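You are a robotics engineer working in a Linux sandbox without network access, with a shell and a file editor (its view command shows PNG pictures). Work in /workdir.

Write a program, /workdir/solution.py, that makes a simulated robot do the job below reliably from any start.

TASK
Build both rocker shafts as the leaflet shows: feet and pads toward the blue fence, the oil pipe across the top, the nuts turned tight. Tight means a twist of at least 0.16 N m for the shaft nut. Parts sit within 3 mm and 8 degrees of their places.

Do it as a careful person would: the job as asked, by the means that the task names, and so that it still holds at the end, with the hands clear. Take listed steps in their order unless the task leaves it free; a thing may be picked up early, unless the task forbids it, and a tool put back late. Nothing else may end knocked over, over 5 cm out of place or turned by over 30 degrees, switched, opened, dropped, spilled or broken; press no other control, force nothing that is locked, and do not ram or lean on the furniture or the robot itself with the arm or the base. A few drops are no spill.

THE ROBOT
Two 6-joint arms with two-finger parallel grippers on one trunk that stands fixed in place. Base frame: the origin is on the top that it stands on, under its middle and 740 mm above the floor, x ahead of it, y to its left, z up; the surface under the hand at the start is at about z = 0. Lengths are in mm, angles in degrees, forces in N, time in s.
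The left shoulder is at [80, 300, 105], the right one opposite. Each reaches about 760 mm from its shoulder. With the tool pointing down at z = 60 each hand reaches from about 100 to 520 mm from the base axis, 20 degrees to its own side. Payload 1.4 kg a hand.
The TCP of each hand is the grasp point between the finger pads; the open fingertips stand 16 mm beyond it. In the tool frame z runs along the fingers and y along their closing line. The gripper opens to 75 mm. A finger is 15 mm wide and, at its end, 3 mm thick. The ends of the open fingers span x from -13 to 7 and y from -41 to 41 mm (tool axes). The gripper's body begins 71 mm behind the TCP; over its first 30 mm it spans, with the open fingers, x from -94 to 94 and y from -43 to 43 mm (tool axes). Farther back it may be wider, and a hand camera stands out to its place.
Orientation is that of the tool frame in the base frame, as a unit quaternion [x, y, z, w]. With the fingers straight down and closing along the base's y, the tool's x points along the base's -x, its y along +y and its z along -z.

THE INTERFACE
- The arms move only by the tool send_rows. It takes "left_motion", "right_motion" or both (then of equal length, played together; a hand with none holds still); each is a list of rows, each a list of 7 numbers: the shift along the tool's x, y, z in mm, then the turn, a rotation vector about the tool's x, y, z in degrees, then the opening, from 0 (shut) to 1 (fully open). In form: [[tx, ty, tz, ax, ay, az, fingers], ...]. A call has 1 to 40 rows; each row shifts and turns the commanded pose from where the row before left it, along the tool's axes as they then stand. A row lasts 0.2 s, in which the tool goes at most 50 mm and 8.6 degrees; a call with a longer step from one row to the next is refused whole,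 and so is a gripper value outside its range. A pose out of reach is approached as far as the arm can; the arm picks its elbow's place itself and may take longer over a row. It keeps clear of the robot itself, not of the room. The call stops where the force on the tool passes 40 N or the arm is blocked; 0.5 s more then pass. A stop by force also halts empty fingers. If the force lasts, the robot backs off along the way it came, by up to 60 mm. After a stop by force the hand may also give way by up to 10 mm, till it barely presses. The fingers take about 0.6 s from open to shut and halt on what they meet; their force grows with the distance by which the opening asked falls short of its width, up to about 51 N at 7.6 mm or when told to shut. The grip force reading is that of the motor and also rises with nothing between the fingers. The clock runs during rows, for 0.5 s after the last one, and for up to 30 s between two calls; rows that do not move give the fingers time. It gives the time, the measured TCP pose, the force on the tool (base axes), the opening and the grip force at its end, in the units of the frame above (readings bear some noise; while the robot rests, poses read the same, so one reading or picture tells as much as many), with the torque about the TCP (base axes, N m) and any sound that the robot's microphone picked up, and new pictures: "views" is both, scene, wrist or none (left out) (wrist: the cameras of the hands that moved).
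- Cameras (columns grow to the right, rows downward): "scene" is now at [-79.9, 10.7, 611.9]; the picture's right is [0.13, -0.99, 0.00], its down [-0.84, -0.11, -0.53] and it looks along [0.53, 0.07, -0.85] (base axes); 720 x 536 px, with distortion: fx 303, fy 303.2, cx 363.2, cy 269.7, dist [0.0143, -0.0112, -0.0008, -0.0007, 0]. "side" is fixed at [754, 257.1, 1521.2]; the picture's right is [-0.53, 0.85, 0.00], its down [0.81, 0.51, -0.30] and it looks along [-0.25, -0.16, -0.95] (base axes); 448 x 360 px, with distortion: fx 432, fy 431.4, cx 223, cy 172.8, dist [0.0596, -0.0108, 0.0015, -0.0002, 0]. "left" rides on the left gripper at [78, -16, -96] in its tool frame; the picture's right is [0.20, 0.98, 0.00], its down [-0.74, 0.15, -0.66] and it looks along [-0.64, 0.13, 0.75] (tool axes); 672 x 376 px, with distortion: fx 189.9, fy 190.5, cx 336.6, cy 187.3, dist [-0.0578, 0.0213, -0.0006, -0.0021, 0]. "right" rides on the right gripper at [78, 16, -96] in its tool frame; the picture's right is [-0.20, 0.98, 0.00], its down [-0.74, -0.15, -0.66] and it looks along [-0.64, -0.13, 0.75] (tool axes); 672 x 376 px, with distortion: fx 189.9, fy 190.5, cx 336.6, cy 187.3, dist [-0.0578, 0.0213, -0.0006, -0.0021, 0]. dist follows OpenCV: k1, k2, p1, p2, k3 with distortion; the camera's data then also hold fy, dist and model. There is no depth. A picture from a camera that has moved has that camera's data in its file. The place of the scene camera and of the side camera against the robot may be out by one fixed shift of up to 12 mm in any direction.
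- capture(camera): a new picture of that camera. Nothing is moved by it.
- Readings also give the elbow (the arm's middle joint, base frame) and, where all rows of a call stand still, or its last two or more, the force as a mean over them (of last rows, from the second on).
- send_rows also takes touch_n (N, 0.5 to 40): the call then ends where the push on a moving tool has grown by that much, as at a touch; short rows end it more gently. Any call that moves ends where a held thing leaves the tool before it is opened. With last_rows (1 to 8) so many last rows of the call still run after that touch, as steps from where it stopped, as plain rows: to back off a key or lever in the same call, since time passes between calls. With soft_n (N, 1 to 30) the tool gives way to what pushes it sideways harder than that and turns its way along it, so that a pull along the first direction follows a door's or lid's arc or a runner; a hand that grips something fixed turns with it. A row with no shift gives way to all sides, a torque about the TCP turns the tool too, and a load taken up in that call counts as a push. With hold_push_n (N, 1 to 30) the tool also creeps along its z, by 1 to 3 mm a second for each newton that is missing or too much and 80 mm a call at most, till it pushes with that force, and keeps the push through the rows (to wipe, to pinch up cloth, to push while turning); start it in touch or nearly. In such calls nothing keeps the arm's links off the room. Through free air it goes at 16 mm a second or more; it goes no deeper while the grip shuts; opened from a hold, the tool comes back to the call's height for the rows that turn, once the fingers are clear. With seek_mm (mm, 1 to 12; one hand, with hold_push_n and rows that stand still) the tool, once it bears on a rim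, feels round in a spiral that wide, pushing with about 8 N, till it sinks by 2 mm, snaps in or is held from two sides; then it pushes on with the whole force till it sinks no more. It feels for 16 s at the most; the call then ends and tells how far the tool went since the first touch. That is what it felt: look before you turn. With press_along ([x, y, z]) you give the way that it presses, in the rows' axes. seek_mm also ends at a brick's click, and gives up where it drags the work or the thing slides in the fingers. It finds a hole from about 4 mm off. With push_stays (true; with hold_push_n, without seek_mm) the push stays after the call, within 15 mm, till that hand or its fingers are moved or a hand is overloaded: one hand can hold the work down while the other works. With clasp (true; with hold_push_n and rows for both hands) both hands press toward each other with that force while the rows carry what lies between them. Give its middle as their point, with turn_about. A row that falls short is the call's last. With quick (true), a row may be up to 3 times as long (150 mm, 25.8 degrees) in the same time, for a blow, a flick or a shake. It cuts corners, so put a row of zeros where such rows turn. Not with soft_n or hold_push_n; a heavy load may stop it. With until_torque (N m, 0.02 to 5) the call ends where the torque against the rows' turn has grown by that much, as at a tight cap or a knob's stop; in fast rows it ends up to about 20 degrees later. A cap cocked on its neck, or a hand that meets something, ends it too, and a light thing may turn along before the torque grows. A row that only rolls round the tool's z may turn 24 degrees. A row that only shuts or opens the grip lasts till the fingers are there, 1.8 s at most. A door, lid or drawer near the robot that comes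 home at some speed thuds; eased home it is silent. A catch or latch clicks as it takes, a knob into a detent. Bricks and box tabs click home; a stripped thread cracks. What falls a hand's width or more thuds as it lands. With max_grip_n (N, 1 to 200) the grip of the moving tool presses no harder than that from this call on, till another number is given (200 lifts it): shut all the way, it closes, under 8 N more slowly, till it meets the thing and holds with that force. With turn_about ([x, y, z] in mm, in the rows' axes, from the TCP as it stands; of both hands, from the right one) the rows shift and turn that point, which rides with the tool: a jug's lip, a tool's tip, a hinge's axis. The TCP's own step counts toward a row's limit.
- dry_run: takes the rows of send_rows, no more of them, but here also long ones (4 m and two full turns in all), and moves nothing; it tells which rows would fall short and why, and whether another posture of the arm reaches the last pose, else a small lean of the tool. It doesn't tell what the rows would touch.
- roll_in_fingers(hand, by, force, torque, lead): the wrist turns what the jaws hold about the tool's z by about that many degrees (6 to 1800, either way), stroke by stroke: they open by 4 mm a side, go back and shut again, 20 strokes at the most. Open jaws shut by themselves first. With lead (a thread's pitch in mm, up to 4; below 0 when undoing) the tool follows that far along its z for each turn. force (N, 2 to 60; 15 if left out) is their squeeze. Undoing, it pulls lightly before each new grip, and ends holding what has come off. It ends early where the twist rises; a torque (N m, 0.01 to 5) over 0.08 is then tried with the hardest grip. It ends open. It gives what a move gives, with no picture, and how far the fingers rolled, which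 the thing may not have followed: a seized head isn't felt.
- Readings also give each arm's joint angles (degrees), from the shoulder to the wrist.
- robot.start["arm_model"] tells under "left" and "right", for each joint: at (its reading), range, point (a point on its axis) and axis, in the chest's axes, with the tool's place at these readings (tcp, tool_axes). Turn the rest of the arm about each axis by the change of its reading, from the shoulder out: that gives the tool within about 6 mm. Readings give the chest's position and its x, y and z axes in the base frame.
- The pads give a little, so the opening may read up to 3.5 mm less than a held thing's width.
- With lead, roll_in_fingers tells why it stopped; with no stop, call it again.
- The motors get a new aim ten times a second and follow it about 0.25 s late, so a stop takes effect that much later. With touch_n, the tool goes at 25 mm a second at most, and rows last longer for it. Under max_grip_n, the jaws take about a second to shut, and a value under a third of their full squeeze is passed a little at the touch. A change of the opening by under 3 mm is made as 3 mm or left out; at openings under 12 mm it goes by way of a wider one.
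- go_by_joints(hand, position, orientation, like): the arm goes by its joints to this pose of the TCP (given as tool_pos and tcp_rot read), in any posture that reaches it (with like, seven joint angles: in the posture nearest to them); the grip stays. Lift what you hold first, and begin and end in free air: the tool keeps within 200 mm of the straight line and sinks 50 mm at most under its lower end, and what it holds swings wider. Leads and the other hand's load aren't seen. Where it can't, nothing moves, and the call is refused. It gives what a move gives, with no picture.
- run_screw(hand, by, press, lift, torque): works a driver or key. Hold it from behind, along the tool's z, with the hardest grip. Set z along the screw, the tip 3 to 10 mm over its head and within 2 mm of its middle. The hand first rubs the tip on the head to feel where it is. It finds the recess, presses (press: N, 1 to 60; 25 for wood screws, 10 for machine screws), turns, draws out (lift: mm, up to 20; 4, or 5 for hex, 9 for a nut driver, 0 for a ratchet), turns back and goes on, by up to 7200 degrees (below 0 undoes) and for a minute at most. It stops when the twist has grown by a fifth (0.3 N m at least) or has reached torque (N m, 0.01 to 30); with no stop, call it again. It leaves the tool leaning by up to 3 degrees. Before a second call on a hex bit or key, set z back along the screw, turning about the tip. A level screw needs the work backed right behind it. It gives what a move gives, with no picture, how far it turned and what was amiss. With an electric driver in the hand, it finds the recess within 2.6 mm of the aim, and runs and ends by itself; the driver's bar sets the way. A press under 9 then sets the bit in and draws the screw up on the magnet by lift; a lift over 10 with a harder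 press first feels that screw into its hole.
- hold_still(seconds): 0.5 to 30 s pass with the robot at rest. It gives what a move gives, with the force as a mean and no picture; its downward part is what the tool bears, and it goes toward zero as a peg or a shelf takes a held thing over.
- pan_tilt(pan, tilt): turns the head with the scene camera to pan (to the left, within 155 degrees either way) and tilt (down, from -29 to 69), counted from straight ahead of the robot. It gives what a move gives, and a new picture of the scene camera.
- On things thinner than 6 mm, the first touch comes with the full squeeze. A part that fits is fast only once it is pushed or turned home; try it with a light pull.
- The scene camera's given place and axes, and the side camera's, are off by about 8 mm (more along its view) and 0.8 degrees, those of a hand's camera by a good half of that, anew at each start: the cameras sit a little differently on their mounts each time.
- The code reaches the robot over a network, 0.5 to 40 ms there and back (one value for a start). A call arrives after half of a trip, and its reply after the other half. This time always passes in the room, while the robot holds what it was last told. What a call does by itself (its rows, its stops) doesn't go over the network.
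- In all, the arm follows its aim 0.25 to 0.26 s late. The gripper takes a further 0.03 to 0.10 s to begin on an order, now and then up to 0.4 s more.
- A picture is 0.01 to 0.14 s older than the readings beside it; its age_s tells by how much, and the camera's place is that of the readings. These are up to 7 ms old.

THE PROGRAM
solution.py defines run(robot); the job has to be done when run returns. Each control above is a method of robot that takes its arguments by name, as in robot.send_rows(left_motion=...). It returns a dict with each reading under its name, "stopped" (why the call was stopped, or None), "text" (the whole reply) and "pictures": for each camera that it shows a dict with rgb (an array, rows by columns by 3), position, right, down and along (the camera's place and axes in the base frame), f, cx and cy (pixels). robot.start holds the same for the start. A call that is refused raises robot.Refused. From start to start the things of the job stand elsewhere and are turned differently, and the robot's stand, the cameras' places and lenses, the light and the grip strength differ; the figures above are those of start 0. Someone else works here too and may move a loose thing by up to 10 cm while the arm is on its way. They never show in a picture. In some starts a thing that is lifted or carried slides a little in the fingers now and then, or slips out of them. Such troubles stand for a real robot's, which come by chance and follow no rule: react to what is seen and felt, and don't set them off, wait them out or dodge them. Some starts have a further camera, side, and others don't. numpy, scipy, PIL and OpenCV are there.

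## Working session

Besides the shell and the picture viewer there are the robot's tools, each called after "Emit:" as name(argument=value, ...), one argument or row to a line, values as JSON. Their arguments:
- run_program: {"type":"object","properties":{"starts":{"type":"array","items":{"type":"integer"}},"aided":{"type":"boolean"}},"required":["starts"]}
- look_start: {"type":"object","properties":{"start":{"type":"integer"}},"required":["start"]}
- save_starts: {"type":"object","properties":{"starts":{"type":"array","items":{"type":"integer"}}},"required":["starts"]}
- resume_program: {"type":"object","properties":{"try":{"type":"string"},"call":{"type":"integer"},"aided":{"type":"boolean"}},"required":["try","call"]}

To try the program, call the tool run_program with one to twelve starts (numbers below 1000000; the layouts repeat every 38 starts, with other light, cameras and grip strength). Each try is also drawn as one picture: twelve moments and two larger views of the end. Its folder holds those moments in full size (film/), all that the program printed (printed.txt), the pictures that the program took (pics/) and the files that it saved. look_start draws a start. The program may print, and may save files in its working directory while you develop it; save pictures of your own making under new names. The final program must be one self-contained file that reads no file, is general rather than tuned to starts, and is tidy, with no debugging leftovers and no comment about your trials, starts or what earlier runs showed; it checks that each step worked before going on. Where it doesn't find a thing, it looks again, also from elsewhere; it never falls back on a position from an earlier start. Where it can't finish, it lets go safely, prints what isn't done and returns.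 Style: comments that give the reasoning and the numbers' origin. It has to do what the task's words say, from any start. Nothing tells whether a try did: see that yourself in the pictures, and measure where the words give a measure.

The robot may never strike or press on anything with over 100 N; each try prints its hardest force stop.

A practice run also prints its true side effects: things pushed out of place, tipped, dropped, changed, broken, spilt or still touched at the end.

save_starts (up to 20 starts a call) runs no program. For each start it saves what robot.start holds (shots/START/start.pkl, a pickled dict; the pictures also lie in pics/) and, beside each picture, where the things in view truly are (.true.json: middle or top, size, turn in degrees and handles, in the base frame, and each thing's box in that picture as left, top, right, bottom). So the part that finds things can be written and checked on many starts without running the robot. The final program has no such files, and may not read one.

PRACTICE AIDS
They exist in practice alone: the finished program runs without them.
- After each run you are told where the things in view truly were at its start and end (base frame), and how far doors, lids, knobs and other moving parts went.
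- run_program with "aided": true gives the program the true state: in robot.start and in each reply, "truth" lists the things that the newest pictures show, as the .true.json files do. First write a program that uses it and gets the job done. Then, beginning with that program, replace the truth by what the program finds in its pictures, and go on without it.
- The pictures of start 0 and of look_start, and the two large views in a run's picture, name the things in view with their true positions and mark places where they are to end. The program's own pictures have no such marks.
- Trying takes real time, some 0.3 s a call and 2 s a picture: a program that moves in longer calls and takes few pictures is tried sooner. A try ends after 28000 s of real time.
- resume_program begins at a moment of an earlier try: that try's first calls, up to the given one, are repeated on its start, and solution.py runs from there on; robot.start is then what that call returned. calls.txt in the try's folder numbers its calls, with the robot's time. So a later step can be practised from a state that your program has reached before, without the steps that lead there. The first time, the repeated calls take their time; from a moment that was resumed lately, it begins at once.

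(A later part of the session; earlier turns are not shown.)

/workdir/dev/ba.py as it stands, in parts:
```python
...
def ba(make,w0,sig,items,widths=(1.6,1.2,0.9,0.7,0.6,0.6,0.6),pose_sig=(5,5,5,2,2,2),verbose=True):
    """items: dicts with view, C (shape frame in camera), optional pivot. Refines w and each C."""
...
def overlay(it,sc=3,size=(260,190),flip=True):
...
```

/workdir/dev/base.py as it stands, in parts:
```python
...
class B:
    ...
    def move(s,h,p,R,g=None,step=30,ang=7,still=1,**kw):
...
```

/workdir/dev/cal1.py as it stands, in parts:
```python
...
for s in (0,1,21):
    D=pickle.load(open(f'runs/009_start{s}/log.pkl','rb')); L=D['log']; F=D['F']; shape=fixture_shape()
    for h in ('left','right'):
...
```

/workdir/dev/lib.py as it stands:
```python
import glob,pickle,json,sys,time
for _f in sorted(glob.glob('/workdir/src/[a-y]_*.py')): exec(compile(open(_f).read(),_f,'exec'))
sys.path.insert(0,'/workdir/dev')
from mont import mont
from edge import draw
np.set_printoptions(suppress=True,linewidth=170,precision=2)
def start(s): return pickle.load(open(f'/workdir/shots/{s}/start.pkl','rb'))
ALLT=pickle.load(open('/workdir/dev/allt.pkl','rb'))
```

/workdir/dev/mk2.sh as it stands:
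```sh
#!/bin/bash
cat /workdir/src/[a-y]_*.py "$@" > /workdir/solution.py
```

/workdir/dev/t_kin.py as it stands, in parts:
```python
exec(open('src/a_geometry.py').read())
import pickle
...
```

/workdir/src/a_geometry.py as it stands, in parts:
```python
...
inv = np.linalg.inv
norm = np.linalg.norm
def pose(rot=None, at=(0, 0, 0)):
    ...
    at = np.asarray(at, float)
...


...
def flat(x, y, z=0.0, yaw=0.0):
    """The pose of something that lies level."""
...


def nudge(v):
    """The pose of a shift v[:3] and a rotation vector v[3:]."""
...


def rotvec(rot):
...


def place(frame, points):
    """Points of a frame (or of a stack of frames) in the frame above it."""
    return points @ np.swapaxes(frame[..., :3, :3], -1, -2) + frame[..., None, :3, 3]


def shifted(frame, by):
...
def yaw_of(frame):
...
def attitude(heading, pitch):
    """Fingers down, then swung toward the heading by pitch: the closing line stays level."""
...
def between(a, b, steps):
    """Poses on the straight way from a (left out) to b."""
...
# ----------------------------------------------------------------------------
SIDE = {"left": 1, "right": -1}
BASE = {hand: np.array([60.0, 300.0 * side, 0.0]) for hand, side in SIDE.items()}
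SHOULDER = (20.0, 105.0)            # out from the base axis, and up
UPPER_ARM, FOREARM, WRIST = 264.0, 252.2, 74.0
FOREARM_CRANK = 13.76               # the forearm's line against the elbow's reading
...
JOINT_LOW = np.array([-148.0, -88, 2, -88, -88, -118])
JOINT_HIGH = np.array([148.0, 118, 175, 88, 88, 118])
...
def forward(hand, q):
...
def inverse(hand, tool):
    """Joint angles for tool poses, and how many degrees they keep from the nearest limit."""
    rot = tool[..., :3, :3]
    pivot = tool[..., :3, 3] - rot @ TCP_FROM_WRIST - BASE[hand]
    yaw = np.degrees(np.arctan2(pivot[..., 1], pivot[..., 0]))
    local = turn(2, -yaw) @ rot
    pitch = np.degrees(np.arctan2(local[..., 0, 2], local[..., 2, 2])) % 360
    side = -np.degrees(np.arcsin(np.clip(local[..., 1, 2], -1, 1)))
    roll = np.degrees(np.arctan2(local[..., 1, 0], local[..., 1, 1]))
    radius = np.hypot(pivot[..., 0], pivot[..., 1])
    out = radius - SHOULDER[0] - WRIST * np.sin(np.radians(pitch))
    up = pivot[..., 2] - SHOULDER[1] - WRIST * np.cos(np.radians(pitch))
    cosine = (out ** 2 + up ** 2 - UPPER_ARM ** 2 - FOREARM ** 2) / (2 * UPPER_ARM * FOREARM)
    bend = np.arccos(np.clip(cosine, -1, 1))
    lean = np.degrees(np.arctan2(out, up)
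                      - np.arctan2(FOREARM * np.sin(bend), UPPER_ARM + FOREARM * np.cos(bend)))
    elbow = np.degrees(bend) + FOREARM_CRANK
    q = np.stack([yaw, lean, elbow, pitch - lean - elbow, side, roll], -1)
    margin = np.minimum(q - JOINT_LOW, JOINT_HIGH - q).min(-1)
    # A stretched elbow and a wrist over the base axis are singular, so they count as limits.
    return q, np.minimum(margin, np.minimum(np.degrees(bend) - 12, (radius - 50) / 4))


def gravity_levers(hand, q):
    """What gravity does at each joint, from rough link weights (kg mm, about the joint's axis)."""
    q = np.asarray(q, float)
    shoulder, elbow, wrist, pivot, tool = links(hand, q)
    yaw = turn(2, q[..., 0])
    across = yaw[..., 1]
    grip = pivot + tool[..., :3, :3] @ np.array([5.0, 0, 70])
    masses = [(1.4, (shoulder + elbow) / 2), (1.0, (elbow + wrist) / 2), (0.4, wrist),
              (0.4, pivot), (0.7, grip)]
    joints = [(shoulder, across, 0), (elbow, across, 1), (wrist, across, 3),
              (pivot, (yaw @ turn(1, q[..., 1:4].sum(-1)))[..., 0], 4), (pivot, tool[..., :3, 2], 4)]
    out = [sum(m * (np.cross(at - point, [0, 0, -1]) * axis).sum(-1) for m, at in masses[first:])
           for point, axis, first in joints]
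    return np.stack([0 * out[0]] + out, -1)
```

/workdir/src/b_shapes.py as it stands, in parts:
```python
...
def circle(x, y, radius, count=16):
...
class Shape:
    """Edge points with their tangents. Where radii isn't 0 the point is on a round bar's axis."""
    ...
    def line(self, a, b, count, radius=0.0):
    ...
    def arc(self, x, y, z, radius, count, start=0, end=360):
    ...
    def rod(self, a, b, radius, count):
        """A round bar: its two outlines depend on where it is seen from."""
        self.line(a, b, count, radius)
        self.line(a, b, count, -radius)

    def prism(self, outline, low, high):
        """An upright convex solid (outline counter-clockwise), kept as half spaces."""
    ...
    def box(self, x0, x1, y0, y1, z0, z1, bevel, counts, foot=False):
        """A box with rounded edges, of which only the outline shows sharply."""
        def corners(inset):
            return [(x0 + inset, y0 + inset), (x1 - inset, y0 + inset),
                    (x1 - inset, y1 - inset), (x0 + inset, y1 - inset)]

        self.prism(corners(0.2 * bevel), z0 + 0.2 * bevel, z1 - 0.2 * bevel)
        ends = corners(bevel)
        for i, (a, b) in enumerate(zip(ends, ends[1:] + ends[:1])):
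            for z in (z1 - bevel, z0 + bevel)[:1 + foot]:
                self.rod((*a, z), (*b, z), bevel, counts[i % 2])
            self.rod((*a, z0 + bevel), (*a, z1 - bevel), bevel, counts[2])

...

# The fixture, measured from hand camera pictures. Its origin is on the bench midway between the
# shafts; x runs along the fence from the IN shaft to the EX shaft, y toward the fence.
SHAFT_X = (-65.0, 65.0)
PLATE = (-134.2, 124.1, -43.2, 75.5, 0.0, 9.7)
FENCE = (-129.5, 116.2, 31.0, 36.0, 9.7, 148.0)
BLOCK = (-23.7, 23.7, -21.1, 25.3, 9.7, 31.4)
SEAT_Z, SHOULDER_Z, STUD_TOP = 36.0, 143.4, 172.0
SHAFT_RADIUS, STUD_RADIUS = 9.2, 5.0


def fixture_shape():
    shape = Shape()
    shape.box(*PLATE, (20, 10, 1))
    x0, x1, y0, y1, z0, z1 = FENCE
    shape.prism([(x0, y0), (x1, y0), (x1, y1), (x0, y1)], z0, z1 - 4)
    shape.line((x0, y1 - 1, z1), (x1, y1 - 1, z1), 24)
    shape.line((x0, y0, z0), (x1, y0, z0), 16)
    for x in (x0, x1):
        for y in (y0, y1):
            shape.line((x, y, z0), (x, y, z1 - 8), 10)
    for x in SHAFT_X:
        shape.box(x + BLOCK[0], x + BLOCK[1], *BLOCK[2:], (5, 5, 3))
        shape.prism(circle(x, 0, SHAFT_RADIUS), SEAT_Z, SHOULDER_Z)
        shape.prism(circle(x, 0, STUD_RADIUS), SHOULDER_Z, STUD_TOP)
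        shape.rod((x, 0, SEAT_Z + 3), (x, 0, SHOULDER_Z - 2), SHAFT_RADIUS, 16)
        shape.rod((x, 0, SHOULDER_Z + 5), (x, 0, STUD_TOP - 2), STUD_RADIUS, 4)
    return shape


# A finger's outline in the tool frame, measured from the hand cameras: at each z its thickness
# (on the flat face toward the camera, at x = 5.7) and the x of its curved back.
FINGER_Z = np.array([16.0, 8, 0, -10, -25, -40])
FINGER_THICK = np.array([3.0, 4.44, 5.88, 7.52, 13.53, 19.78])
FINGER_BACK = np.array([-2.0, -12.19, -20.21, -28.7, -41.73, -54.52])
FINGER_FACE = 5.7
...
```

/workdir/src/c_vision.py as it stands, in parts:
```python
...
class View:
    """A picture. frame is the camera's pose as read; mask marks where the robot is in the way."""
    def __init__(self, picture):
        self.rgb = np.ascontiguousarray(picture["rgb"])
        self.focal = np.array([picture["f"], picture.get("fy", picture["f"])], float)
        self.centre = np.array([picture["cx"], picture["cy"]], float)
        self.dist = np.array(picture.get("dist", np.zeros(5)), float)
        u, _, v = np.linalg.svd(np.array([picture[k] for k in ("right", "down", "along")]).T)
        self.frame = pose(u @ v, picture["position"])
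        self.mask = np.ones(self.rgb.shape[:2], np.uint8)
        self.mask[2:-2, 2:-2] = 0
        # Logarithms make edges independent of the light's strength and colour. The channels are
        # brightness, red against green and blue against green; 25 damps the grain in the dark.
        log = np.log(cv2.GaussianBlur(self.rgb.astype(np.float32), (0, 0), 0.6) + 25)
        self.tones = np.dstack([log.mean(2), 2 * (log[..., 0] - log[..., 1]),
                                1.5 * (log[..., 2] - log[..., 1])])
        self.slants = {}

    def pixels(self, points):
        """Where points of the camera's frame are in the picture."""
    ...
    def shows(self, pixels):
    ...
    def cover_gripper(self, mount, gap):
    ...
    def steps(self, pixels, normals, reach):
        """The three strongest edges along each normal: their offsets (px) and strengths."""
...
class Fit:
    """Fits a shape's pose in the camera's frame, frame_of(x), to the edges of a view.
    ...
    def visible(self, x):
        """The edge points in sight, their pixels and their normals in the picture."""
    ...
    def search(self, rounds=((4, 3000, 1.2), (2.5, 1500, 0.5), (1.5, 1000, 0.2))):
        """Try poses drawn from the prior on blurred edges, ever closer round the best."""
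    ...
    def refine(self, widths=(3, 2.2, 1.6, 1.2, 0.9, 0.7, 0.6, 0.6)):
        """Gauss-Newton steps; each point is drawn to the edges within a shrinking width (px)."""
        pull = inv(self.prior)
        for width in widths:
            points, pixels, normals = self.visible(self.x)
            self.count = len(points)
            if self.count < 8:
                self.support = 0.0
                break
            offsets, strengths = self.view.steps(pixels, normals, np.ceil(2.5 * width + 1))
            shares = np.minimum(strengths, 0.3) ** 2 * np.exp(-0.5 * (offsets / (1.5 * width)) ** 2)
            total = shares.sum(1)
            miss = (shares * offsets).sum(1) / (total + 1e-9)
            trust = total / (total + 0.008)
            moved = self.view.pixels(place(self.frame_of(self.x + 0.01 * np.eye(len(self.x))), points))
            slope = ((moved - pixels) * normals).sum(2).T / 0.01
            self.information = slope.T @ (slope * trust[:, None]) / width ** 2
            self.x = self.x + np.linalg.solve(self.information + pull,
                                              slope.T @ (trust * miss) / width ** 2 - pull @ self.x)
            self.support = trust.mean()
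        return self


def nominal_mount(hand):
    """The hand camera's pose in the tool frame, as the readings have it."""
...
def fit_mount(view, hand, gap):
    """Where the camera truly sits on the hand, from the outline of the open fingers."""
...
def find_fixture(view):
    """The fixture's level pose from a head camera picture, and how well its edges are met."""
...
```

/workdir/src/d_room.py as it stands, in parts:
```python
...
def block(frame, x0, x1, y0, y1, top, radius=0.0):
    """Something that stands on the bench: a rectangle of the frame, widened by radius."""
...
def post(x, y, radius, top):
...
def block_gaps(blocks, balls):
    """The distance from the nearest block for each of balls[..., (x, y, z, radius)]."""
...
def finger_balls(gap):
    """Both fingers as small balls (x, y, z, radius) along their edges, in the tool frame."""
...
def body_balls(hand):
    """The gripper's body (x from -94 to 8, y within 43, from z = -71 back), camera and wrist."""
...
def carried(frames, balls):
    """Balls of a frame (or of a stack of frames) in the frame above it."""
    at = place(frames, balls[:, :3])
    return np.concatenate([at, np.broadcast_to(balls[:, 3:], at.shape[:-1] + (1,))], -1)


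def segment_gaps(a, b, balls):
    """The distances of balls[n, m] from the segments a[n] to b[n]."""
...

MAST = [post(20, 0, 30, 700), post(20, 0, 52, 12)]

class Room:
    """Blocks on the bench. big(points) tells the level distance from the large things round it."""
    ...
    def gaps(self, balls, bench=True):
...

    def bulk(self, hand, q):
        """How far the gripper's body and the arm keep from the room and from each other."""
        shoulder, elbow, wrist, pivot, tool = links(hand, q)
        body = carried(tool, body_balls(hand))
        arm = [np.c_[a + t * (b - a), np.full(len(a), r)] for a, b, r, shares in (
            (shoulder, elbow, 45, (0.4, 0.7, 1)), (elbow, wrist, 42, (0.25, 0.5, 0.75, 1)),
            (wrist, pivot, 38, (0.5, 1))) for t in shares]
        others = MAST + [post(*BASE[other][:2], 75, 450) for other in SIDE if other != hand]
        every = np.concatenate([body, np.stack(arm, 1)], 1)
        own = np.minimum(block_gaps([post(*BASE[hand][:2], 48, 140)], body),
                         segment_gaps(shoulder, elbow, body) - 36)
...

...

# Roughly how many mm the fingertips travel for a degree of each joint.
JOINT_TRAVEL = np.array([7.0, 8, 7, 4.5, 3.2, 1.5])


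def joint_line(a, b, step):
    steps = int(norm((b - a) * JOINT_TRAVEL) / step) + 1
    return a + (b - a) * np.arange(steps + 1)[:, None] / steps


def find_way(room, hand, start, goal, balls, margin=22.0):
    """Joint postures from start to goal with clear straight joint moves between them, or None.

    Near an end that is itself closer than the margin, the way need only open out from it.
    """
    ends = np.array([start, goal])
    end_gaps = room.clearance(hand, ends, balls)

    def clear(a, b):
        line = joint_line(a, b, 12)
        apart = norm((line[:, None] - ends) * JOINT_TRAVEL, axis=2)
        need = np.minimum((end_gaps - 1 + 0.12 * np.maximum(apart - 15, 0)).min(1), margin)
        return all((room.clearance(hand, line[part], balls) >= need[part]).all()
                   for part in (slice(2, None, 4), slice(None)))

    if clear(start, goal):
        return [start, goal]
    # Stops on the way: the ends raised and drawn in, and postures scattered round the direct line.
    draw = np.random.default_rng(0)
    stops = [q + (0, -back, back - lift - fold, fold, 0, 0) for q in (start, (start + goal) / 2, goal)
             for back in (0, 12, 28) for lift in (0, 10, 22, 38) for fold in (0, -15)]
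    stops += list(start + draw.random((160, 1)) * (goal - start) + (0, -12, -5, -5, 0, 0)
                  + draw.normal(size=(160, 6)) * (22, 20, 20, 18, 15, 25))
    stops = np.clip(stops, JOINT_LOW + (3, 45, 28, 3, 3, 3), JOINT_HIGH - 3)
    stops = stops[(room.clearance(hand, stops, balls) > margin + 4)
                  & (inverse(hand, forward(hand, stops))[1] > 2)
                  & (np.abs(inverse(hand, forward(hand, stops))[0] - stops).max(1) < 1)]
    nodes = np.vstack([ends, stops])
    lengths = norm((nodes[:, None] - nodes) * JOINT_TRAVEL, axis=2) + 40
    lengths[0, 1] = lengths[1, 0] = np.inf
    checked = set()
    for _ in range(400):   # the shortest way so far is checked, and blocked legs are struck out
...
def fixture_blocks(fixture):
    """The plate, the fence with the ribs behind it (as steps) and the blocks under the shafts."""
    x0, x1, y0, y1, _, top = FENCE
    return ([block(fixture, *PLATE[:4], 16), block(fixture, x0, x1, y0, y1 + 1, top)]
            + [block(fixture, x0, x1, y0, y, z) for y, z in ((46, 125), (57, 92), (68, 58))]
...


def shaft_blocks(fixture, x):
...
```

```bash
cd /workdir
python3 - <<'E'
s=open('src/b_shapes.py').read()
s=s.replace('''        self.line(a, b, count, radius)
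        self.line(a, b, count, -radius)
''','''        for signed in {radius, -radius}:
            self.line(a, b, count, signed)
''')
s=s.replace('"""A box with rounded edges, of which only the outline shows sharply."""','"""A box. Of edges rounded by a bevel only the outline shows."""')
a=s.index('SHAFT_X = '); b=s.index("# A finger's outline")
s=s[:a]+'''SHAFT_X = (-65.0, 65.0)
PLATE = (-134.6, 124.6, -44.5, 74.4, 0.0, 9.5)      # x0, x1, y0, y1, z0, z1; up to its bevel
FENCE = (-129.5, 115.6, 30.2, 39.0, 10.0, 148.4)
BLOCK = (-24.2, 24.2, -23.0, 24.6, 10.0, 31.6)      # under each shaft
SEAT_Z, SHOULDER_Z, STUD_TOP = 34.0, 143.6, 173.8
SHAFT_RADIUS, STUD_RADIUS = 9.75, 5.37


def fixture_shape(stacks=(SEAT_Z, SEAT_Z)):
    """stacks: how high the two shafts are covered by parts."""
    shape = Shape()
    shape.box(*PLATE, 0, (24, 12, 1), foot=True)
    shape.box(*FENCE, 4, (24, 1, 14))
    shape.line((FENCE[0] + 3, FENCE[2], 11.4), (FENCE[1] - 3, FENCE[2], 11.4), 16)
    for x in (-121.9, 111.9):                       # the washers of the front bolts
        shape.arc(x, -31.9, 12.7, 8.25, 12)
    for x, stack in zip(SHAFT_X, stacks):
        shape.box(x + BLOCK[0], x + BLOCK[1], *BLOCK[2:], 0, (5, 5, 2))
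        shape.arc(x, 0, SEAT_Z, 14.7, 12)
        shape.prism(circle(x, 0, SHAFT_RADIUS), BLOCK[5], SHOULDER_Z)
        shape.prism(circle(x, 0, STUD_RADIUS), SHOULDER_Z, STUD_TOP)
        if stack < SHOULDER_Z - 12:
            shape.rod((x, 0, stack + 5), (x, 0, SHOULDER_Z - 3), SHAFT_RADIUS,
                      int((SHOULDER_Z - stack) / 6))
            shape.arc(x, 0, SHOULDER_Z, 9.45, 12)
        if stack < STUD_TOP - 12:
            shape.rod((x, 0, max(stack, SHOULDER_Z) + 4), (x, 0, STUD_TOP - 3), STUD_RADIUS, 8)
            shape.arc(x, 0, STUD_TOP, 5.05, 8)
    return shape


'''+s[b:]
open('src/b_shapes.py','w').write(s)

s=open('src/a_geometry.py').read()
s=s.replace('''def place(frame''','''def six(frame):
    """The inverse of nudge."""
    return np.concatenate([frame[..., :3, 3], rotvec(frame[..., :3, :3])], -1)


def place(frame''')
s=s.replace('''    """Joint angles for tool poses, and how many degrees they keep from the nearest limit."""''','''    """Joint angles for tool poses; out of reach the elbow comes out stretched."""''')
s=s.replace('''    q = np.stack([yaw, lean, elbow, pitch - lean - elbow, side, roll], -1)
    margin = np.minimum(q - JOINT_LOW, JOINT_HIGH - q).min(-1)
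    # A stretched elbow and a wrist over the base axis are singular, so they count as limits.
    return q, np.minimum(margin, np.minimum(np.degrees(bend) - 12, (radius - 50) / 4))
''','''    return np.stack([yaw, lean, elbow, pitch - lean - elbow, side, roll], -1)


def leeway(q):
    """How many degrees the joints keep from the nearest limit."""
    angles = np.radians([q[..., 1], q[..., 1] + q[..., 2] - FOREARM_CRANK, q[..., 1:4].sum(-1)])
    radius = SHOULDER[0] + np.tensordot([UPPER_ARM, FOREARM, WRIST], np.sin(angles), 1)
    # A stretched elbow and a wrist over the base axis are singular, so they count as limits.
    return np.minimum(np.minimum(q - JOINT_LOW, JOINT_HIGH - q).min(-1),
                      np.minimum(q[..., 2] - FOREARM_CRANK - 12, (radius - 50) / 4))
''')
s=s.replace('"""What gravity does at each joint, from rough link weights (kg mm, about the joint\'s axis)."""','"""What gravity does at each joint, from rough link weights (in kg m)."""').replace("return np.stack([0 * out[0]] + out, -1)","return np.stack([0 * out[0]] + out, -1) / 1000")
s+='''

# Roughly how many mm the fingertips travel for a degree of each joint.
JOINT_TRAVEL = np.array([7.0, 8, 7, 4.5, 3.2, 1.5])


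class Chain:
    """Where an arm truly is for given joint readings: a Kalman filter fed by its own camera.

    The state is the base's error (6), the joints' offsets (6), their give under gravity (6), a
    shift of the tool (3) and a local rest (6) that fades as the arm moves on. The spreads are
    those of fits to many views of the fixture; the wrist's offsets are by far the largest.
    """
    SPREAD = np.array([12, 12, 6, 0.6, 0.6, 2, 0.1, 0.3, 0.3, 3, 2, 4, 0.01, 0.2, 0.2, 2, 2, 2,
                       2, 1, 3, 0.6, 0.6, 0.6, 0.15, 0.15, 0.15])
    GIVE = np.array([0, 0.3, 0.2, 2.5, 3, 0])     # degrees per kg m
    LOCAL = slice(21, 27)

    def __init__(self, hand):
        self.hand = hand
        self.state, self.covariance = np.zeros(len(self.SPREAD)), np.diag(self.SPREAD ** 2)

    def parts(self, q, state):
        """The base's correction, the joints' errors and the tool's correction."""
        base = pose(at=BASE[self.hand]) @ nudge(state[..., :6]) @ pose(at=-BASE[self.hand])
        errors = state[..., 6:12] + (self.GIVE + state[..., 12:18]) * gravity_levers(self.hand, q)
        return base, errors, pose(at=state[..., 18:21]) @ nudge(state[..., self.LOCAL])

    def links(self, q):
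        """The links in the arm's own frame, and that frame."""
        base, errors, tip = self.parts(q, self.state)
        *points, tool = links(self.hand, q + errors)
        return (*points, tool @ tip, base)

    def tool(self, q, state=None):
        base, errors, tip = self.parts(q, self.state if state is None else state)
        return base @ forward(self.hand, q + errors) @ tip

    def solve(self, tool):
        """The joint readings that bring the tool to these poses."""
        base, _, tip = self.parts(np.zeros(6), self.state)
        true = inverse(self.hand, inv(base) @ tool @ inv(tip))
        return true - self.parts(true - self.state[6:12], self.state)[1]

    def slopes(self, q):
        return six(inv(self.tool(q)) @ self.tool(q, self.state + 0.01 * np.eye(len(self.state)))).T / 0.01

    def doubt(self, q):
        """The covariance of the tool's pose, as a nudge."""
        slopes = self.slopes(q)
        return slopes @ self.covariance @ slopes.T

    def learn(self, q, found, covariance):
        """Take in a picture's verdict: the tool's nudge and the covariance that is left of doubt."""
        doubt = self.doubt(q)
        gain = self.covariance @ self.slopes(q).T @ inv(doubt)
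        self.state = self.state + gain @ found
        self.covariance = self.covariance - gain @ (doubt - covariance) @ gain.T

    def moved(self, distance):
        keep = np.ones(len(self.state))
        keep[self.LOCAL] = np.exp(-distance / 200)
        self.state = self.state * keep
        self.covariance = (self.covariance * np.outer(keep, keep)
                           + np.diag((1 - keep ** 2) * self.SPREAD ** 2))
'''
open('src/a_geometry.py','w').write(s)

s=open('src/d_room.py').read()
a=s.index('    def bulk('); b=s.index('def joint_line')
s=s[:a]+'''    def bulk(self, chain, q):
        """How far the gripper's body and the arm keep from the room and from the robot."""
        shoulder, elbow, wrist, pivot, tool, base = chain.links(q)
        body = carried(tool, body_balls(chain.hand))
        arm = [np.c_[a + t * (b - a), np.full(len(a), r)] for a, b, r, shares in (
            (shoulder, elbow, 45, (0.4, 0.7, 1)), (elbow, wrist, 42, (0.25, 0.5, 0.75, 1)),
            (wrist, pivot, 38, (0.5, 1))) for t in shares]
        every = np.concatenate([body, np.stack(arm, 1)], 1)
        other = post(*BASE[OTHER[chain.hand]][:2], 75, 450)     # it is parked, upright
        own = np.minimum(block_gaps([post(*BASE[chain.hand][:2], 48, 140)], body),
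                         segment_gaps(shoulder, elbow, body) - 36)
        return np.minimum(np.minimum(self.gaps(carried(base, every)),
                                     block_gaps(MAST + [other], every)).min(1), own.min(1))

    def tips(self, chain, tool, balls, bench=True):
        """How far the fingers, or what they hold, keep from the room and from the robot."""
        balls = carried(tool, balls)
        robot = MAST + [post(*base[:2], 48, 140) for base in BASE.values()]
        own = carried(inv(chain.links(np.zeros(6))[-1]), balls)
        return np.minimum(self.gaps(balls, bench), block_gaps(robot, own)).min(-1)

    def clearance(self, chain, q, balls):
        return np.minimum(self.bulk(chain, q), self.tips(chain, chain.tool(q), balls))


'''+s[b:]
s=s.replace("def find_way(room, hand,","def find_way(room, chain,").replace("room.clearance(hand,","room.clearance(chain,")
s=s.replace('''    stops = stops[(room.clearance(chain, stops, balls) > margin + 4)
                  & (inverse(hand, forward(hand, stops))[1] > 2)
                  & (np.abs(inverse(hand, forward(hand, stops))[0] - stops).max(1) < 1)]
''','''    stops = stops[(room.clearance(chain, stops, balls) > margin + 4) & (leeway(stops) > 2)]
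''')
s=s.replace("        return all((room.clearance","        return leeway(line).min() > min(0, leeway(ends).min() - 1) and all((room.clearance")
s=s.replace("at = place(frames, balls[:, :3])","at = place(frames, balls[..., :3])").replace("np.broadcast_to(balls[:, 3:]","np.broadcast_to(balls[..., 3:]")
s=s.replace("MAST = [post(20, 0, 30, 700), post(20, 0, 52, 12)]","MAST = [post(0, 0, 32, 700), post(0, 0, 48, 75)]")
s=s.replace("block(fixture, x0, x1, y0, y1 + 1, top)","block(fixture, x0, x1, y0, y1, top)")
open('src/d_room.py','w').write(s)
s=open('src/a_geometry.py').read().replace('SIDE = {"left": 1, "right": -1}\n','SIDE = {"left": 1, "right": -1}\nOTHER = {"left": "right", "right": "left"}\n'); open('src/a_geometry.py','w').write(s)
E
cat > src/e_arm.py <<'E'


# ----------------------------------------------------------------------------
# One arm: moves that allow for its joints' friction, and pictures that correct its readings.
# ----------------------------------------------------------------------------
class Trouble(Exception):
    """A step didn't work out; the caller looks again and tries anew."""


FULL_GAP = 75.0
BACKLASH = np.array([0.2, 0.04, 0.03, 0.04, 0.05, 0.03])    # degrees each way, seen in pictures


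class Arm:
    def __init__(self, robot, hand):
        self.robot, self.hand, self.chain = robot, hand, Chain(hand)
        self.mount = nominal_mount(hand)
        self.opening = FULL_GAP
        self.play, self.motors = np.zeros(6), None
        self.read(robot.start)
        self.command = None     # the commanded joints; unknown at first and after a stop

    def read(self, reply):
        rot = Rotation.from_quat(reply[self.hand + "_tcp_rot"]).as_matrix()
        motors = inverse(self.hand, pose(rot, reply[self.hand + "_tool_pos"]))
        if self.motors is not None:
            self.play = np.clip(self.play + motors - self.motors, -BACKLASH, BACKLASH)
            self.chain.moved(norm((motors - self.motors) * JOINT_TRAVEL))
        self.motors, self.q = motors, motors - self.play
        self.gap = reply[self.hand + "_finger_gap"]
        self.force = np.array(reply[self.hand + "_wrist_force"])
        self.torque = np.array(reply[self.hand + "_wrist_torque"])

    @property
    def tool(self):
        return self.chain.tool(self.q)

    def band(self, q):
        """By how much a joint trails its command (degrees): friction, which grows with its load."""
        return (np.array([0.5, 0.4, 0.5, 0.55, 0.75, 0.8])
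                + np.array([0, 0.9, 0.6, 8, 0, 0]) * np.abs(gravity_levers(self.hand, q)))

    def rest_command(self):
        """Rows count from the commanded pose, which can't be read: set it to where the arm is."""
        tool = forward(self.hand, np.clip(self.motors, JOINT_LOW + 1, JOINT_HIGH - 1))
        like = [*self.motors[:2], 0.0, *self.motors[2:]]
        self.command = inverse(self.hand, tool)
        self.read(self.robot.go_by_joints(
            hand=self.hand, position=tool[:3, 3].tolist(), like=[float(a) for a in like],
            orientation=Rotation.from_matrix(tool[:3, :3]).as_quat().tolist()))

    def send(self, commands, **options):
        """One row for each set of commanded joints."""
        commands = np.clip(commands, JOINT_LOW + 0.1, JOINT_HIGH - 0.1)
        poses = forward(self.hand, np.vstack([self.command, commands]))
        rows = np.c_[six(inv(poses[:-1]) @ poses[1:]), np.full(len(commands), self.opening / FULL_GAP)]
        for first in range(0, len(rows), 40):
            reply = self.robot.send_rows(**{self.hand + "_motion": rows[first:first + 40].tolist()},
                                         **options)
            self.read(reply)
            if reply["stopped"]:
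                self.rest_command()
                raise Trouble("the %s arm was stopped: %s" % (self.hand, reply["stopped"]))
        self.command = commands[-1]

    def follow(self, postures, stride, push=0.0, **options):
        """Go through closely spaced postures at stride mm a row, easing in and out.

        Each joint's command leads by its friction band, in the way that it has to move.
        """
        if self.command is None:
            self.rest_command()
        postures = np.vstack([self.q, postures])
        moves = six(inv(forward(self.hand, postures[:-1])) @ forward(self.hand, postures[1:]))
        # A row may turn 8.6 degrees and go 50 mm; 5.5 mm for a degree leaves room for the lead.
        way = np.r_[0, np.cumsum(np.maximum(norm(moves[:, :3], axis=1), 7 * norm(moves[:, 3:], axis=1)))]
        count = int(way[-1] / stride) + 2
        speeds = np.minimum(1, np.minimum(np.arange(count) + 1, count - np.arange(count)) / 2.2)
        marks = np.cumsum(speeds) / speeds.sum() * way[-1]
        stations = np.array([np.interp(marks, way, joint) for joint in postures.T]).T
        at, command, commands = self.q.copy(), self.command.copy(), []
        for station, band in zip(stations, self.band(stations) + BACKLASH):
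            moving = np.abs(station - at) * JOINT_TRAVEL > 0.4
            command = np.where(moving, station + band * np.sign(station - at), command)
            at = np.where(moving, station, at)
            commands.append(command)
        self.send(self.split(commands), **options)

    def split(self, commands):
        """Halve the rows that are too long for the robot."""
        commands = np.vstack([self.command, commands])
        while True:
            poses = forward(self.hand, commands)
            moves = six(inv(poses[:-1]) @ poses[1:])
            long = np.flatnonzero((norm(moves[:, :3], axis=1) > 49) | (norm(moves[:, 3:], axis=1) > 8.5))
            if not len(long):
                return commands[1:]
            commands = np.insert(commands, long + 1, (commands[long] + commands[long + 1]) / 2, 0)

    def travel(self, goal, room, balls=None, stride=40):
        """Go to the posture goal by a clear way."""
        fingers = finger_balls(self.gap)
        balls = fingers if balls is None else np.vstack([fingers, balls])
        for margin in (25, 12):
            way = find_way(room, self.chain, self.q, goal, balls, margin)
            if way is not None:
                return self.follow(np.vstack([joint_line(a, b, 8)[1:] for a, b in zip(way, way[1:])]), stride)
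        raise Trouble("no clear way for the %s arm" % self.hand)

    def glide(self, *tools, stride=8, **options):
        """Go through these true poses in straight lines."""
        poses = [self.tool]
        for tool in tools:
            poses += list(between(poses[-1], tool, int(norm(six(inv(poses[-1]) @ tool)) / 3) + 1))
        postures = self.chain.solve(np.array(poses[1:]))
        if leeway(postures).min() < min(-1.0, leeway(self.q) - 1):
            raise Trouble("the %s arm can't reach there" % self.hand)
        self.follow(postures, stride, **options)

    def settle(self, tool, within=0.7, tries=6):
        """Nudge each joint through its friction till the tool is at this pose. In free air only."""
        for _ in range(tries):
            off = six(inv(self.tool) @ tool)
            if norm(off[:3]) < within and norm(off[3:]) < 0.7:
                break
            need = self.chain.solve(tool) - self.q
            way, band = np.sign(need), self.band(self.q)
            lead = np.maximum((self.command - self.motors) * way, 0.75 * band)
            moving = np.abs(need) * JOINT_TRAVEL > 0.35 * within
            slack = BACKLASH - self.play * way
            self.send(self.split([np.where(moving, self.motors + need + way * (lead + slack),
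                                           self.motors + 0.7 * (self.command - self.motors))]))
        return norm(six(inv(self.tool) @ tool)[:3])

    def grip(self, opening, **options):
        if self.command is None:
            self.rest_command()
        self.opening = opening
        self.send(np.array([self.command] * 2), **options)

    def look(self):
        """A picture of the hand camera, placed by what is known of the arm so far."""
        view = View(self.robot.capture(camera=self.hand)["pictures"][self.hand])
        view.cover_gripper(self.mount, self.gap)
        view.frame = self.tool @ self.mount
        return view

    def sight(self, view, shape, frame, free=(1e-3, 1e-3, 1e-3), blockers=(), search=None):
        """Fit a shape that lies at about frame, with this spread of x, y and yaw."""
        tool, prior = self.tool, np.zeros((9, 9))
        prior[:6, :6], prior[6:, 6:] = self.chain.doubt(self.q), np.diag(np.square(free))
        fit = Fit(view, shape, lambda x: inv(tool @ nudge(x[..., :6]) @ self.mount) @ frame
                  @ flat(x[..., 6], x[..., 7], 0, x[..., 8]), prior, blockers)
        if search:
            fit.search(search)
        return fit.refine()

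    def learn(self, fit):
        """Correct the arm by a fit from sight; gives the shape's pose."""
        self.chain.learn(self.q, fit.x[:6], fit.covariance()[:6, :6])
        fit.view.frame = self.tool @ self.mount
        return fit.view.frame @ fit.frame_of(fit.x)
E
python3 - <<'E'
s=open('/workdir/src/c_vision.py').read()
s=s.replace('''            self.information = slope.T @ (slope * trust[:, None]) / width ** 2
            self.x = self.x + np.linalg.solve(self.information + pull,
                                              slope.T @ (trust * miss) / width ** 2 - pull @ self.x)
            self.support = trust.mean()
        return self
''','''            # Neighbouring points err alike, so each counts as if it were twice as far off.
            weights = trust / (2 * width) ** 2
            self.information = slope.T @ (slope * weights[:, None])
            self.x = self.x + np.linalg.solve(self.information + pull,
                                              slope.T @ (weights * miss) - pull @ self.x)
            self.support = trust.mean()
        return self

    def covariance(self):
        return inv(self.information + inv(self.prior))
''')
open('/workdir/src/c_vision.py','w').write(s)
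E
cat >> dev/lib.py <<'E'
class FakeRobot:
    def __init__(s,start): s.start=start
def put(arm,pic,lag=None):
    """set an offline arm to the posture at which the picture was taken"""
    v=View(pic); m=inverse(arm.hand,v.frame@inv(nominal_mount(arm.hand))); arm.chain.moved(norm((m-arm.motors)*JOINT_TRAVEL)); arm.motors=m
    arm.play=BACKLASH*np.clip((lag-m)/0.5,-1,1) if lag is not None else 0*m; arm.q=m-arm.play
    v.cover_gripper(arm.mount,arm.gap); v.frame=arm.tool@arm.mount; return v
E
cat > dev/cal8.py <<'E'
from lib import *
arms={}
for s in (0,1,21):
    D=pickle.load(open(f'runs/009_start{s}/log.pkl','rb')); L=D['log']; F,_=find_fixture(View(D['start']['pictures']['scene'])); shape=fixture_shape()
    for h in SIDE:
        a=Arm(FakeRobot(D['start']),h); a.mount,_=fit_mount(View(D['start']['pictures'][h]),h,75); o=[]
        for k,l in enumerate([l for l in L if l['tag']=='fix' and l['h']==h]):
            v=put(a,l['pic'],l['qc']); t=time.time()
            f=a.sight(v,shape,F,search=((6,4000,1.2),(4,2000,0.5),(2.5,1500,0.25),(1.5,1000,0.1)) if k==0 else ((3,1000,1.2),(1.5,600,0.4)))
            o.append((f.support,norm(f.x[:3]),norm(f.x[3:6])))
            if f.support>0.5: a.learn(f)
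        o=np.array(o); print(s,h,'sup',o[:,0].min().round(2),o[:,0].mean().round(2),'mm',o[:,1].round(1).tolist(),'deg',o[:12,2].round(1).tolist(),round(time.time()-t,2)); print('   ',a.chain.state[:21].round(1).tolist())
        a.robot=None; arms[s,h]=(a.chain.state,a.chain.covariance,a.mount,F)
pickle.dump(arms,open('dev/arms.pkl','wb'))
E
python3 dev/cal8.py
```

```text
0 left sup 0.7 0.74 mm [3.9, 0.7, 0.3, 4.7, 0.2, 0.1, 2.1, 0.3, 0.8, 0.5, 1.2, 0.5, 1.0, 1.4, 0.8, 0.9, 0.5, 0.4, 1.0, 1.0, 0.4, 0.8, 0.7, 0.3, 0.3, 0.8, 0.8, 1.0] deg [3.2, 0.1, 0.1, 0.8, 0.1, 0.0, 0.7, 0.1, 0.0, 0.4, 0.2, 0.2] 0.05
    [-3.1, -6.6, -4.0, 0.1, -0.8, 0.3, -0.0, 0.1, 0.1, 1.5, -2.1, -2.3, 0.0, -0.0, -0.0, 1.7, 1.7, -0.0, -0.3, 0.8, 0.5]
0 right sup 0.64 0.74 mm [8.5, 0.6, 0.2, 5.1, 0.4, 1.1, 3.6, 1.1, 0.3, 0.8, 1.5, 1.5, 1.2, 1.7, 1.2, 0.7, 0.7, 0.8, 0.5, 0.4, 0.3, 0.9, 0.7, 1.7, 0.3, 0.6, 0.6, 0.4] deg [8.3, 0.1, 0.1, 1.1, 0.2, 0.2, 0.8, 0.2, 0.1, 0.5, 0.3, 0.2] 0.05
    [-7.4, 0.8, -5.2, -0.2, -0.7, 0.4, 0.0, -0.2, 0.0, -1.8, -0.4, -7.3, 0.0, 0.1, 0.0, 0.2, 1.3, 0.0, -1.3, 0.2, -2.5]
1 left sup 0.58 0.69 mm [13.0, 0.5, 0.6, 1.5, 0.5, 0.2, 2.3, 0.5, 0.6, 0.6, 0.7, 0.5, 0.4, 0.2, 0.3, 1.2, 1.1, 0.4, 0.5, 1.0, 1.2, 0.5, 0.5, 0.3, 1.9, 0.6, 0.4, 0.4] deg [4.0, 0.1, 0.0, 0.6, 0.2, 0.1, 0.7, 0.0, 0.1, 0.5, 0.2, 0.2] 0.05
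    [14.8, 0.9, -3.3, -0.0, -0.8, -0.5, -0.0, 0.2, 0.1, 1.6, -1.4, 2.0, -0.0, 0.1, 0.0, 0.9, 1.0, -0.0, -0.1, 0.6, -0.7]
1 right sup 0.63 0.71 mm [23.7, 0.9, 0.8, 6.5, 0.5, 0.7, 0.7, 0.9, 1.4, 4.6, 1.1, 0.5, 1.0, 1.3, 1.8, 1.3, 0.7, 0.2, 0.9, 0.6, 0.6, 1.2, 1.0, 1.5, 1.0, 0.8, 1.4, 0.7] deg [5.1, 0.2, 0.4, 1.0, 0.4, 0.2, 1.1, 0.1, 0.2, 0.6, 0.2, 0.3] 0.05
    [-14.5, 4.0, -3.7, -0.4, -0.5, -0.9, -0.0, -0.2, -0.1, -4.4, -0.9, 2.3, -0.0, 0.2, -0.0, -2.9, 1.3, -0.0, 3.5, 0.9, -7.2]
21 left sup 0.52 0.64 mm [20.8, 0.1, 0.8, 8.2, 0.2, 0.3, 3.6, 0.4, 0.6, 3.3, 1.6, 1.2, 1.3, 0.8, 0.3, 0.7, 1.1, 0.9, 0.7, 1.3, 0.6, 0.9, 1.3, 0.6, 0.7, 1.3, 0.9, 0.4] deg [3.5, 0.2, 0.1, 2.0, 0.1, 0.1, 0.4, 0.2, 0.2, 0.6, 0.3, 0.4] 0.06
    [15.2, 1.3, -3.6, -0.1, -0.5, 0.4, -0.0, -0.0, 0.3, 2.8, -0.5, 1.2, -0.0, -0.0, 0.0, 0.7, 0.3, 0.0, 0.1, 0.5, -0.3]
21 right sup 0.63 0.73 mm [10.7, 0.5, 0.2, 2.2, 0.3, 0.4, 1.6, 0.4, 0.4, 3.3, 0.3, 1.0, 1.4, 1.3, 0.7, 0.6, 0.8, 0.5, 0.5, 1.0, 0.5, 0.3, 0.6, 0.2, 1.0, 0.5, 0.7, 0.3] deg [1.3, 0.2, 0.1, 1.3, 0.2, 0.0, 0.8, 0.1, 0.0, 0.5, 0.2, 0.2] 0.05
    [5.4, 4.7, -5.3, -0.1, -0.3, 0.5, -0.0, -0.5, -0.3, -0.4, 0.7, -0.5, -0.0, 0.2, -0.1, 0.6, 0.7, 0.0, -1.7, 0.4, -3.0]
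```

```bash
cd /workdir; cat > dev/cal9.py <<'E'
from ba import *
out=pickle.load(open('dev/cal5.pkl','rb')); shape=fixture_shape()
for key in out:
    R=[r for r in out[key]['res'] if r['sup']>0.5][::2]; H=np.zeros((5,5)); g=np.zeros(5)
    for r in R:
        v=View(r['pic']); v.cover_gripper(r['M'],75); C=inv(r['T']@r['M'])@out[key]['F']
        f=Fit(v,shape,lambda x:C@nudge(x),[10,10,10,3,3,3.]).refine((1.2,0.9,0.7,0.6,0.6)); P,px,n=f.visible(f.x); C=C@nudge(f.x); width=0.7
        off,st=v.steps(px,n,3); sh=np.minimum(st,0.3)**2*np.exp(-0.5*(off/(1.5*width))**2); tot=sh.sum(1); miss=(sh*off).sum(1)/(tot+1e-9); tr=tot/(tot+0.008)
        A=((v.pixels(place(C@nudge(0.01*np.eye(6)),P))-px)*n).sum(2).T/0.01; d=px-v.centre; r2=((d/v.focal)**2).sum(1)
        B=np.c_[d[:,0]*n[:,0]/100,d[:,1]*n[:,1]/100,n[:,0],n[:,1],(d*n).sum(1)*r2/100]
        Haa=A.T@(A*tr[:,None]); Hab=A.T@(B*tr[:,None]); K=np.linalg.solve(Haa,Hab); H+=B.T@(B*tr[:,None])-Hab.T@K; g+=B.T@(tr*miss)-K.T@(A.T@(tr*miss))
    print(key,v.focal,v.centre,v.dist,'dfx%,dfy%,dcx,dcy,dk1%',np.linalg.solve(H,g),'+-',0.5*np.sqrt(np.diag(inv(H))))
E
python3 dev/cal9.py
```

```text
(0, 'left') [189.9 190.5] [336.6 187.3] [-0.06  0.02 -0.   -0.    0.  ] dfx%,dfy%,dcx,dcy,dk1% [-0.05 -0.12 -0.76 -0.36  0.18] +- [0.07 0.08 0.14 0.1  0.06]
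(0, 'right') [189.9 190.5] [336.6 187.3] [-0.06  0.02 -0.   -0.    0.  ] dfx%,dfy%,dcx,dcy,dk1% [ 0.02 -0.    0.26 -0.52 -0.03] +- [0.1  0.11 0.14 0.12 0.08]
(1, 'left') [189.9 190.5] [336.6 187.3] [-0.06  0.02 -0.   -0.    0.  ] dfx%,dfy%,dcx,dcy,dk1% [-0.26 -0.14 -0.24 -0.76  0.09] +- [0.08 0.08 0.14 0.13 0.06]
(1, 'right') [189.9 190.5] [336.6 187.3] [-0.06  0.02 -0.   -0.    0.  ] dfx%,dfy%,dcx,dcy,dk1% [-0.37 -0.58 -0.41 -0.18 -0.23] +- [0.08 0.08 0.12 0.11 0.06]
(21, 'left') [189.9 190.5] [336.6 187.3] [-0.06  0.02 -0.   -0.    0.  ] dfx%,dfy%,dcx,dcy,dk1% [-0.08 -0.07 -0.37 -0.11 -0.07] +- [0.1  0.11 0.14 0.13 0.07]
(21, 'right') [189.9 190.5] [336.6 187.3] [-0.06  0.02 -0.   -0.    0.  ] dfx%,dfy%,dcx,dcy,dk1% [-0.29 -0.47 -0.46 -0.33 -0.27] +- [0.08 0.09 0.11 0.12 0.07]
```

```bash
cd /workdir; python3 - <<'E'
s=open('src/c_vision.py').read()
s=s.replace('self.centre = np.array([picture["cx"], picture["cy"]], float)','self.centre = np.array([picture["cx"], picture["cy"]]) - 0.5   # from the first pixel\'s middle')
open('src/c_vision.py','w').write(s)
s=open('src/a_geometry.py').read()
s=s.replace("2, 1, 3, 0.6,","2, 1, 4, 0.6,").replace("[0, 0.3, 0.2, 2.5, 3, 0]","[0, 0.35, 0.2, 3, 4, 0]")
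open('src/a_geometry.py','w').write(s)
E
cat > dev/h.py <<'E'

import pickle,time
np.set_printoptions(suppress=True,linewidth=170,precision=2)
LOG=[]
_look=Arm.look
def look(self,tag=''):
    p=self.robot.capture(camera=self.hand)['pictures'][self.hand]
    v=View(p); v.cover_gripper(self.mount,self.gap); v.frame=self.tool@self.mount
    LOG.append(dict(cam=self.hand,h=self.hand,tag=tag,pic=p,frame=v.frame.copy(),mount=self.mount,gap=self.gap,q=self.q.copy())); v.log=LOG[-1]
    return v
Arm.look=look
def save(**k): pickle.dump(dict(log=LOG,**k),open('log.pkl','wb'))
PARK=np.array([100.,-10,100,85,0,0])
def calibrate(arm,F,room,n=5):
    rng=np.random.default_rng(1); N=8000; shape=fixture_shape()
    T=pose(attitude(yaw_of(F)+90+rng.uniform(-110,110,N),rng.uniform(0,55,N)),place(F,np.c_[rng.uniform(-300,300,N),rng.uniform(-260,40,N),rng.uniform(80,290,N)]))
    q=arm.chain.solve(T); ok=leeway(q)>5; T,q=T[ok],q[ok]; C=T@arm.mount
    P=place(inv(C)@F,np.array([[x,y,z] for x in(-120,0,110) for y,z in((-40,10),(31,145),(31,10),(0,80))],float)); u,v=P[...,0]/P[...,2],P[...,1]/P[...,2]
    vis=((P[...,2]>20)&(np.abs(u)<1.6)&(np.abs(v)<0.92)&~((v>-0.05)&(np.abs(u)<0.7))).mean(1)
    ok=(vis>0.65)&(norm(P.mean(1),axis=1)<330)&(place(inv(F),C[:,:3,3])[:,1]<10); q=q[ok]
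    q=q[room.clearance(arm.chain,q,finger_balls(75))>45][:120]; done=[]
    for k in range(n):
        i=np.argmax([np.trace(arm.chain.doubt(x)[:3,:3]) for x in q]) if k else np.argmin(norm((q-np.median(q,0))*JOINT_TRAVEL,axis=1))
        arm.travel(q[i],room); v=arm.look('cal')
        f=arm.sight(v,shape,F,search=((6,4000,1.2),(4,2000,0.5),(2.5,1500,0.25),(1.5,1000,0.1)) if k==0 else ((3,1000,1.2),(1.5,600,0.4)))
        done.append((round(f.support,2),round(norm(f.x[:3]),1)))
        if f.support>0.5: arm.learn(f)
    print(arm.hand,np.array(done).tolist())
def setup(robot,hands=('left','right'),extra=()):
    F,sup=find_fixture(View(robot.start['pictures']['scene'])); arms={h:Arm(robot,h) for h in SIDE}
    fixed=fixture_blocks(F)+shaft_blocks(F,-65)+shaft_blocks(F,65)+[block(F,-700,-150,200,400,300),block(F,380,900,300,500,130)]
    room=Room(fixed+[post(300,0,900,30)])
    for h,a in arms.items():
        a.mount,_=fit_mount(View(robot.start['pictures'][h]),h,75); a.travel(PARK*[SIDE[h],1,1,1,1,1],room)
    for h in hands:
        calibrate(arms[h],F,room)
        if h!=hands[-1]: arms[h].travel(PARK*[SIDE[h],1,1,1,1,1],room)
    return F,arms,room,Room(fixed)
E
cat > dev/e5.py <<'E'
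def run(robot):
    F,arms,room,bare=setup(robot,('right','left')); rng=np.random.default_rng(0)
    jobs={'left':[('inlet',264,412),('exhaust',279,248),('pipe',170,-12),('nut',523,48)],'right':[('washer',450,-251),('sleeve',372,-162),('pedestal',282,-332)]}
    for h in ('left','right'):
        a=arms[h]
        for name,x,y in jobs[h]:
            N=3000; hd=rng.uniform(-180,180,N); pitch=rng.uniform(-15,42,N); R=attitude(hd,pitch)
            T=pose(R,np.array([x,y,10])-R@np.array([22,0,22.])); T[:,2,3]=np.maximum(T[:,2,3],48)
            q=a.chain.solve(T); ok=leeway(q)>4; T,q,hd,pitch=T[ok][:500],q[ok][:500],hd[ok][:500],pitch[ok][:500]
            ok=bare.clearance(a.chain,q,finger_balls(75))>18; T,q,hd,pitch=T[ok],q[ok],hd[ok],pitch[ok]
            f=np.c_[np.cos(np.radians(hd)),np.sin(np.radians(hd)),pitch/35]; pick=[pitch.argmin()]
            while len(pick)<6: pick.append(norm(f[:,None]-f[pick],axis=2).min(1).argmax())
            errs=[]
            for i in pick:
                try:
                    up=shifted(T[i],(0,0,25))
                    a.travel(a.chain.solve(up) if leeway(a.chain.solve(up))>1 else q[i],room); a.glide(T[i]); e=[norm(six(inv(a.tool)@T[i])[:3])]
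                    for k in range(4): e.append(a.settle(T[i],0.5,1))
                    errs.append(np.round(e,1).tolist()); a.look(name)
                except Trouble as t: print(t)
            print(name,errs)
        a.travel(PARK*[SIDE[h],1,1,1,1,1],room)
    save(F=F)
E
dev/mk2.sh dev/h.py dev/e5.py
```

```text
(no output)
```

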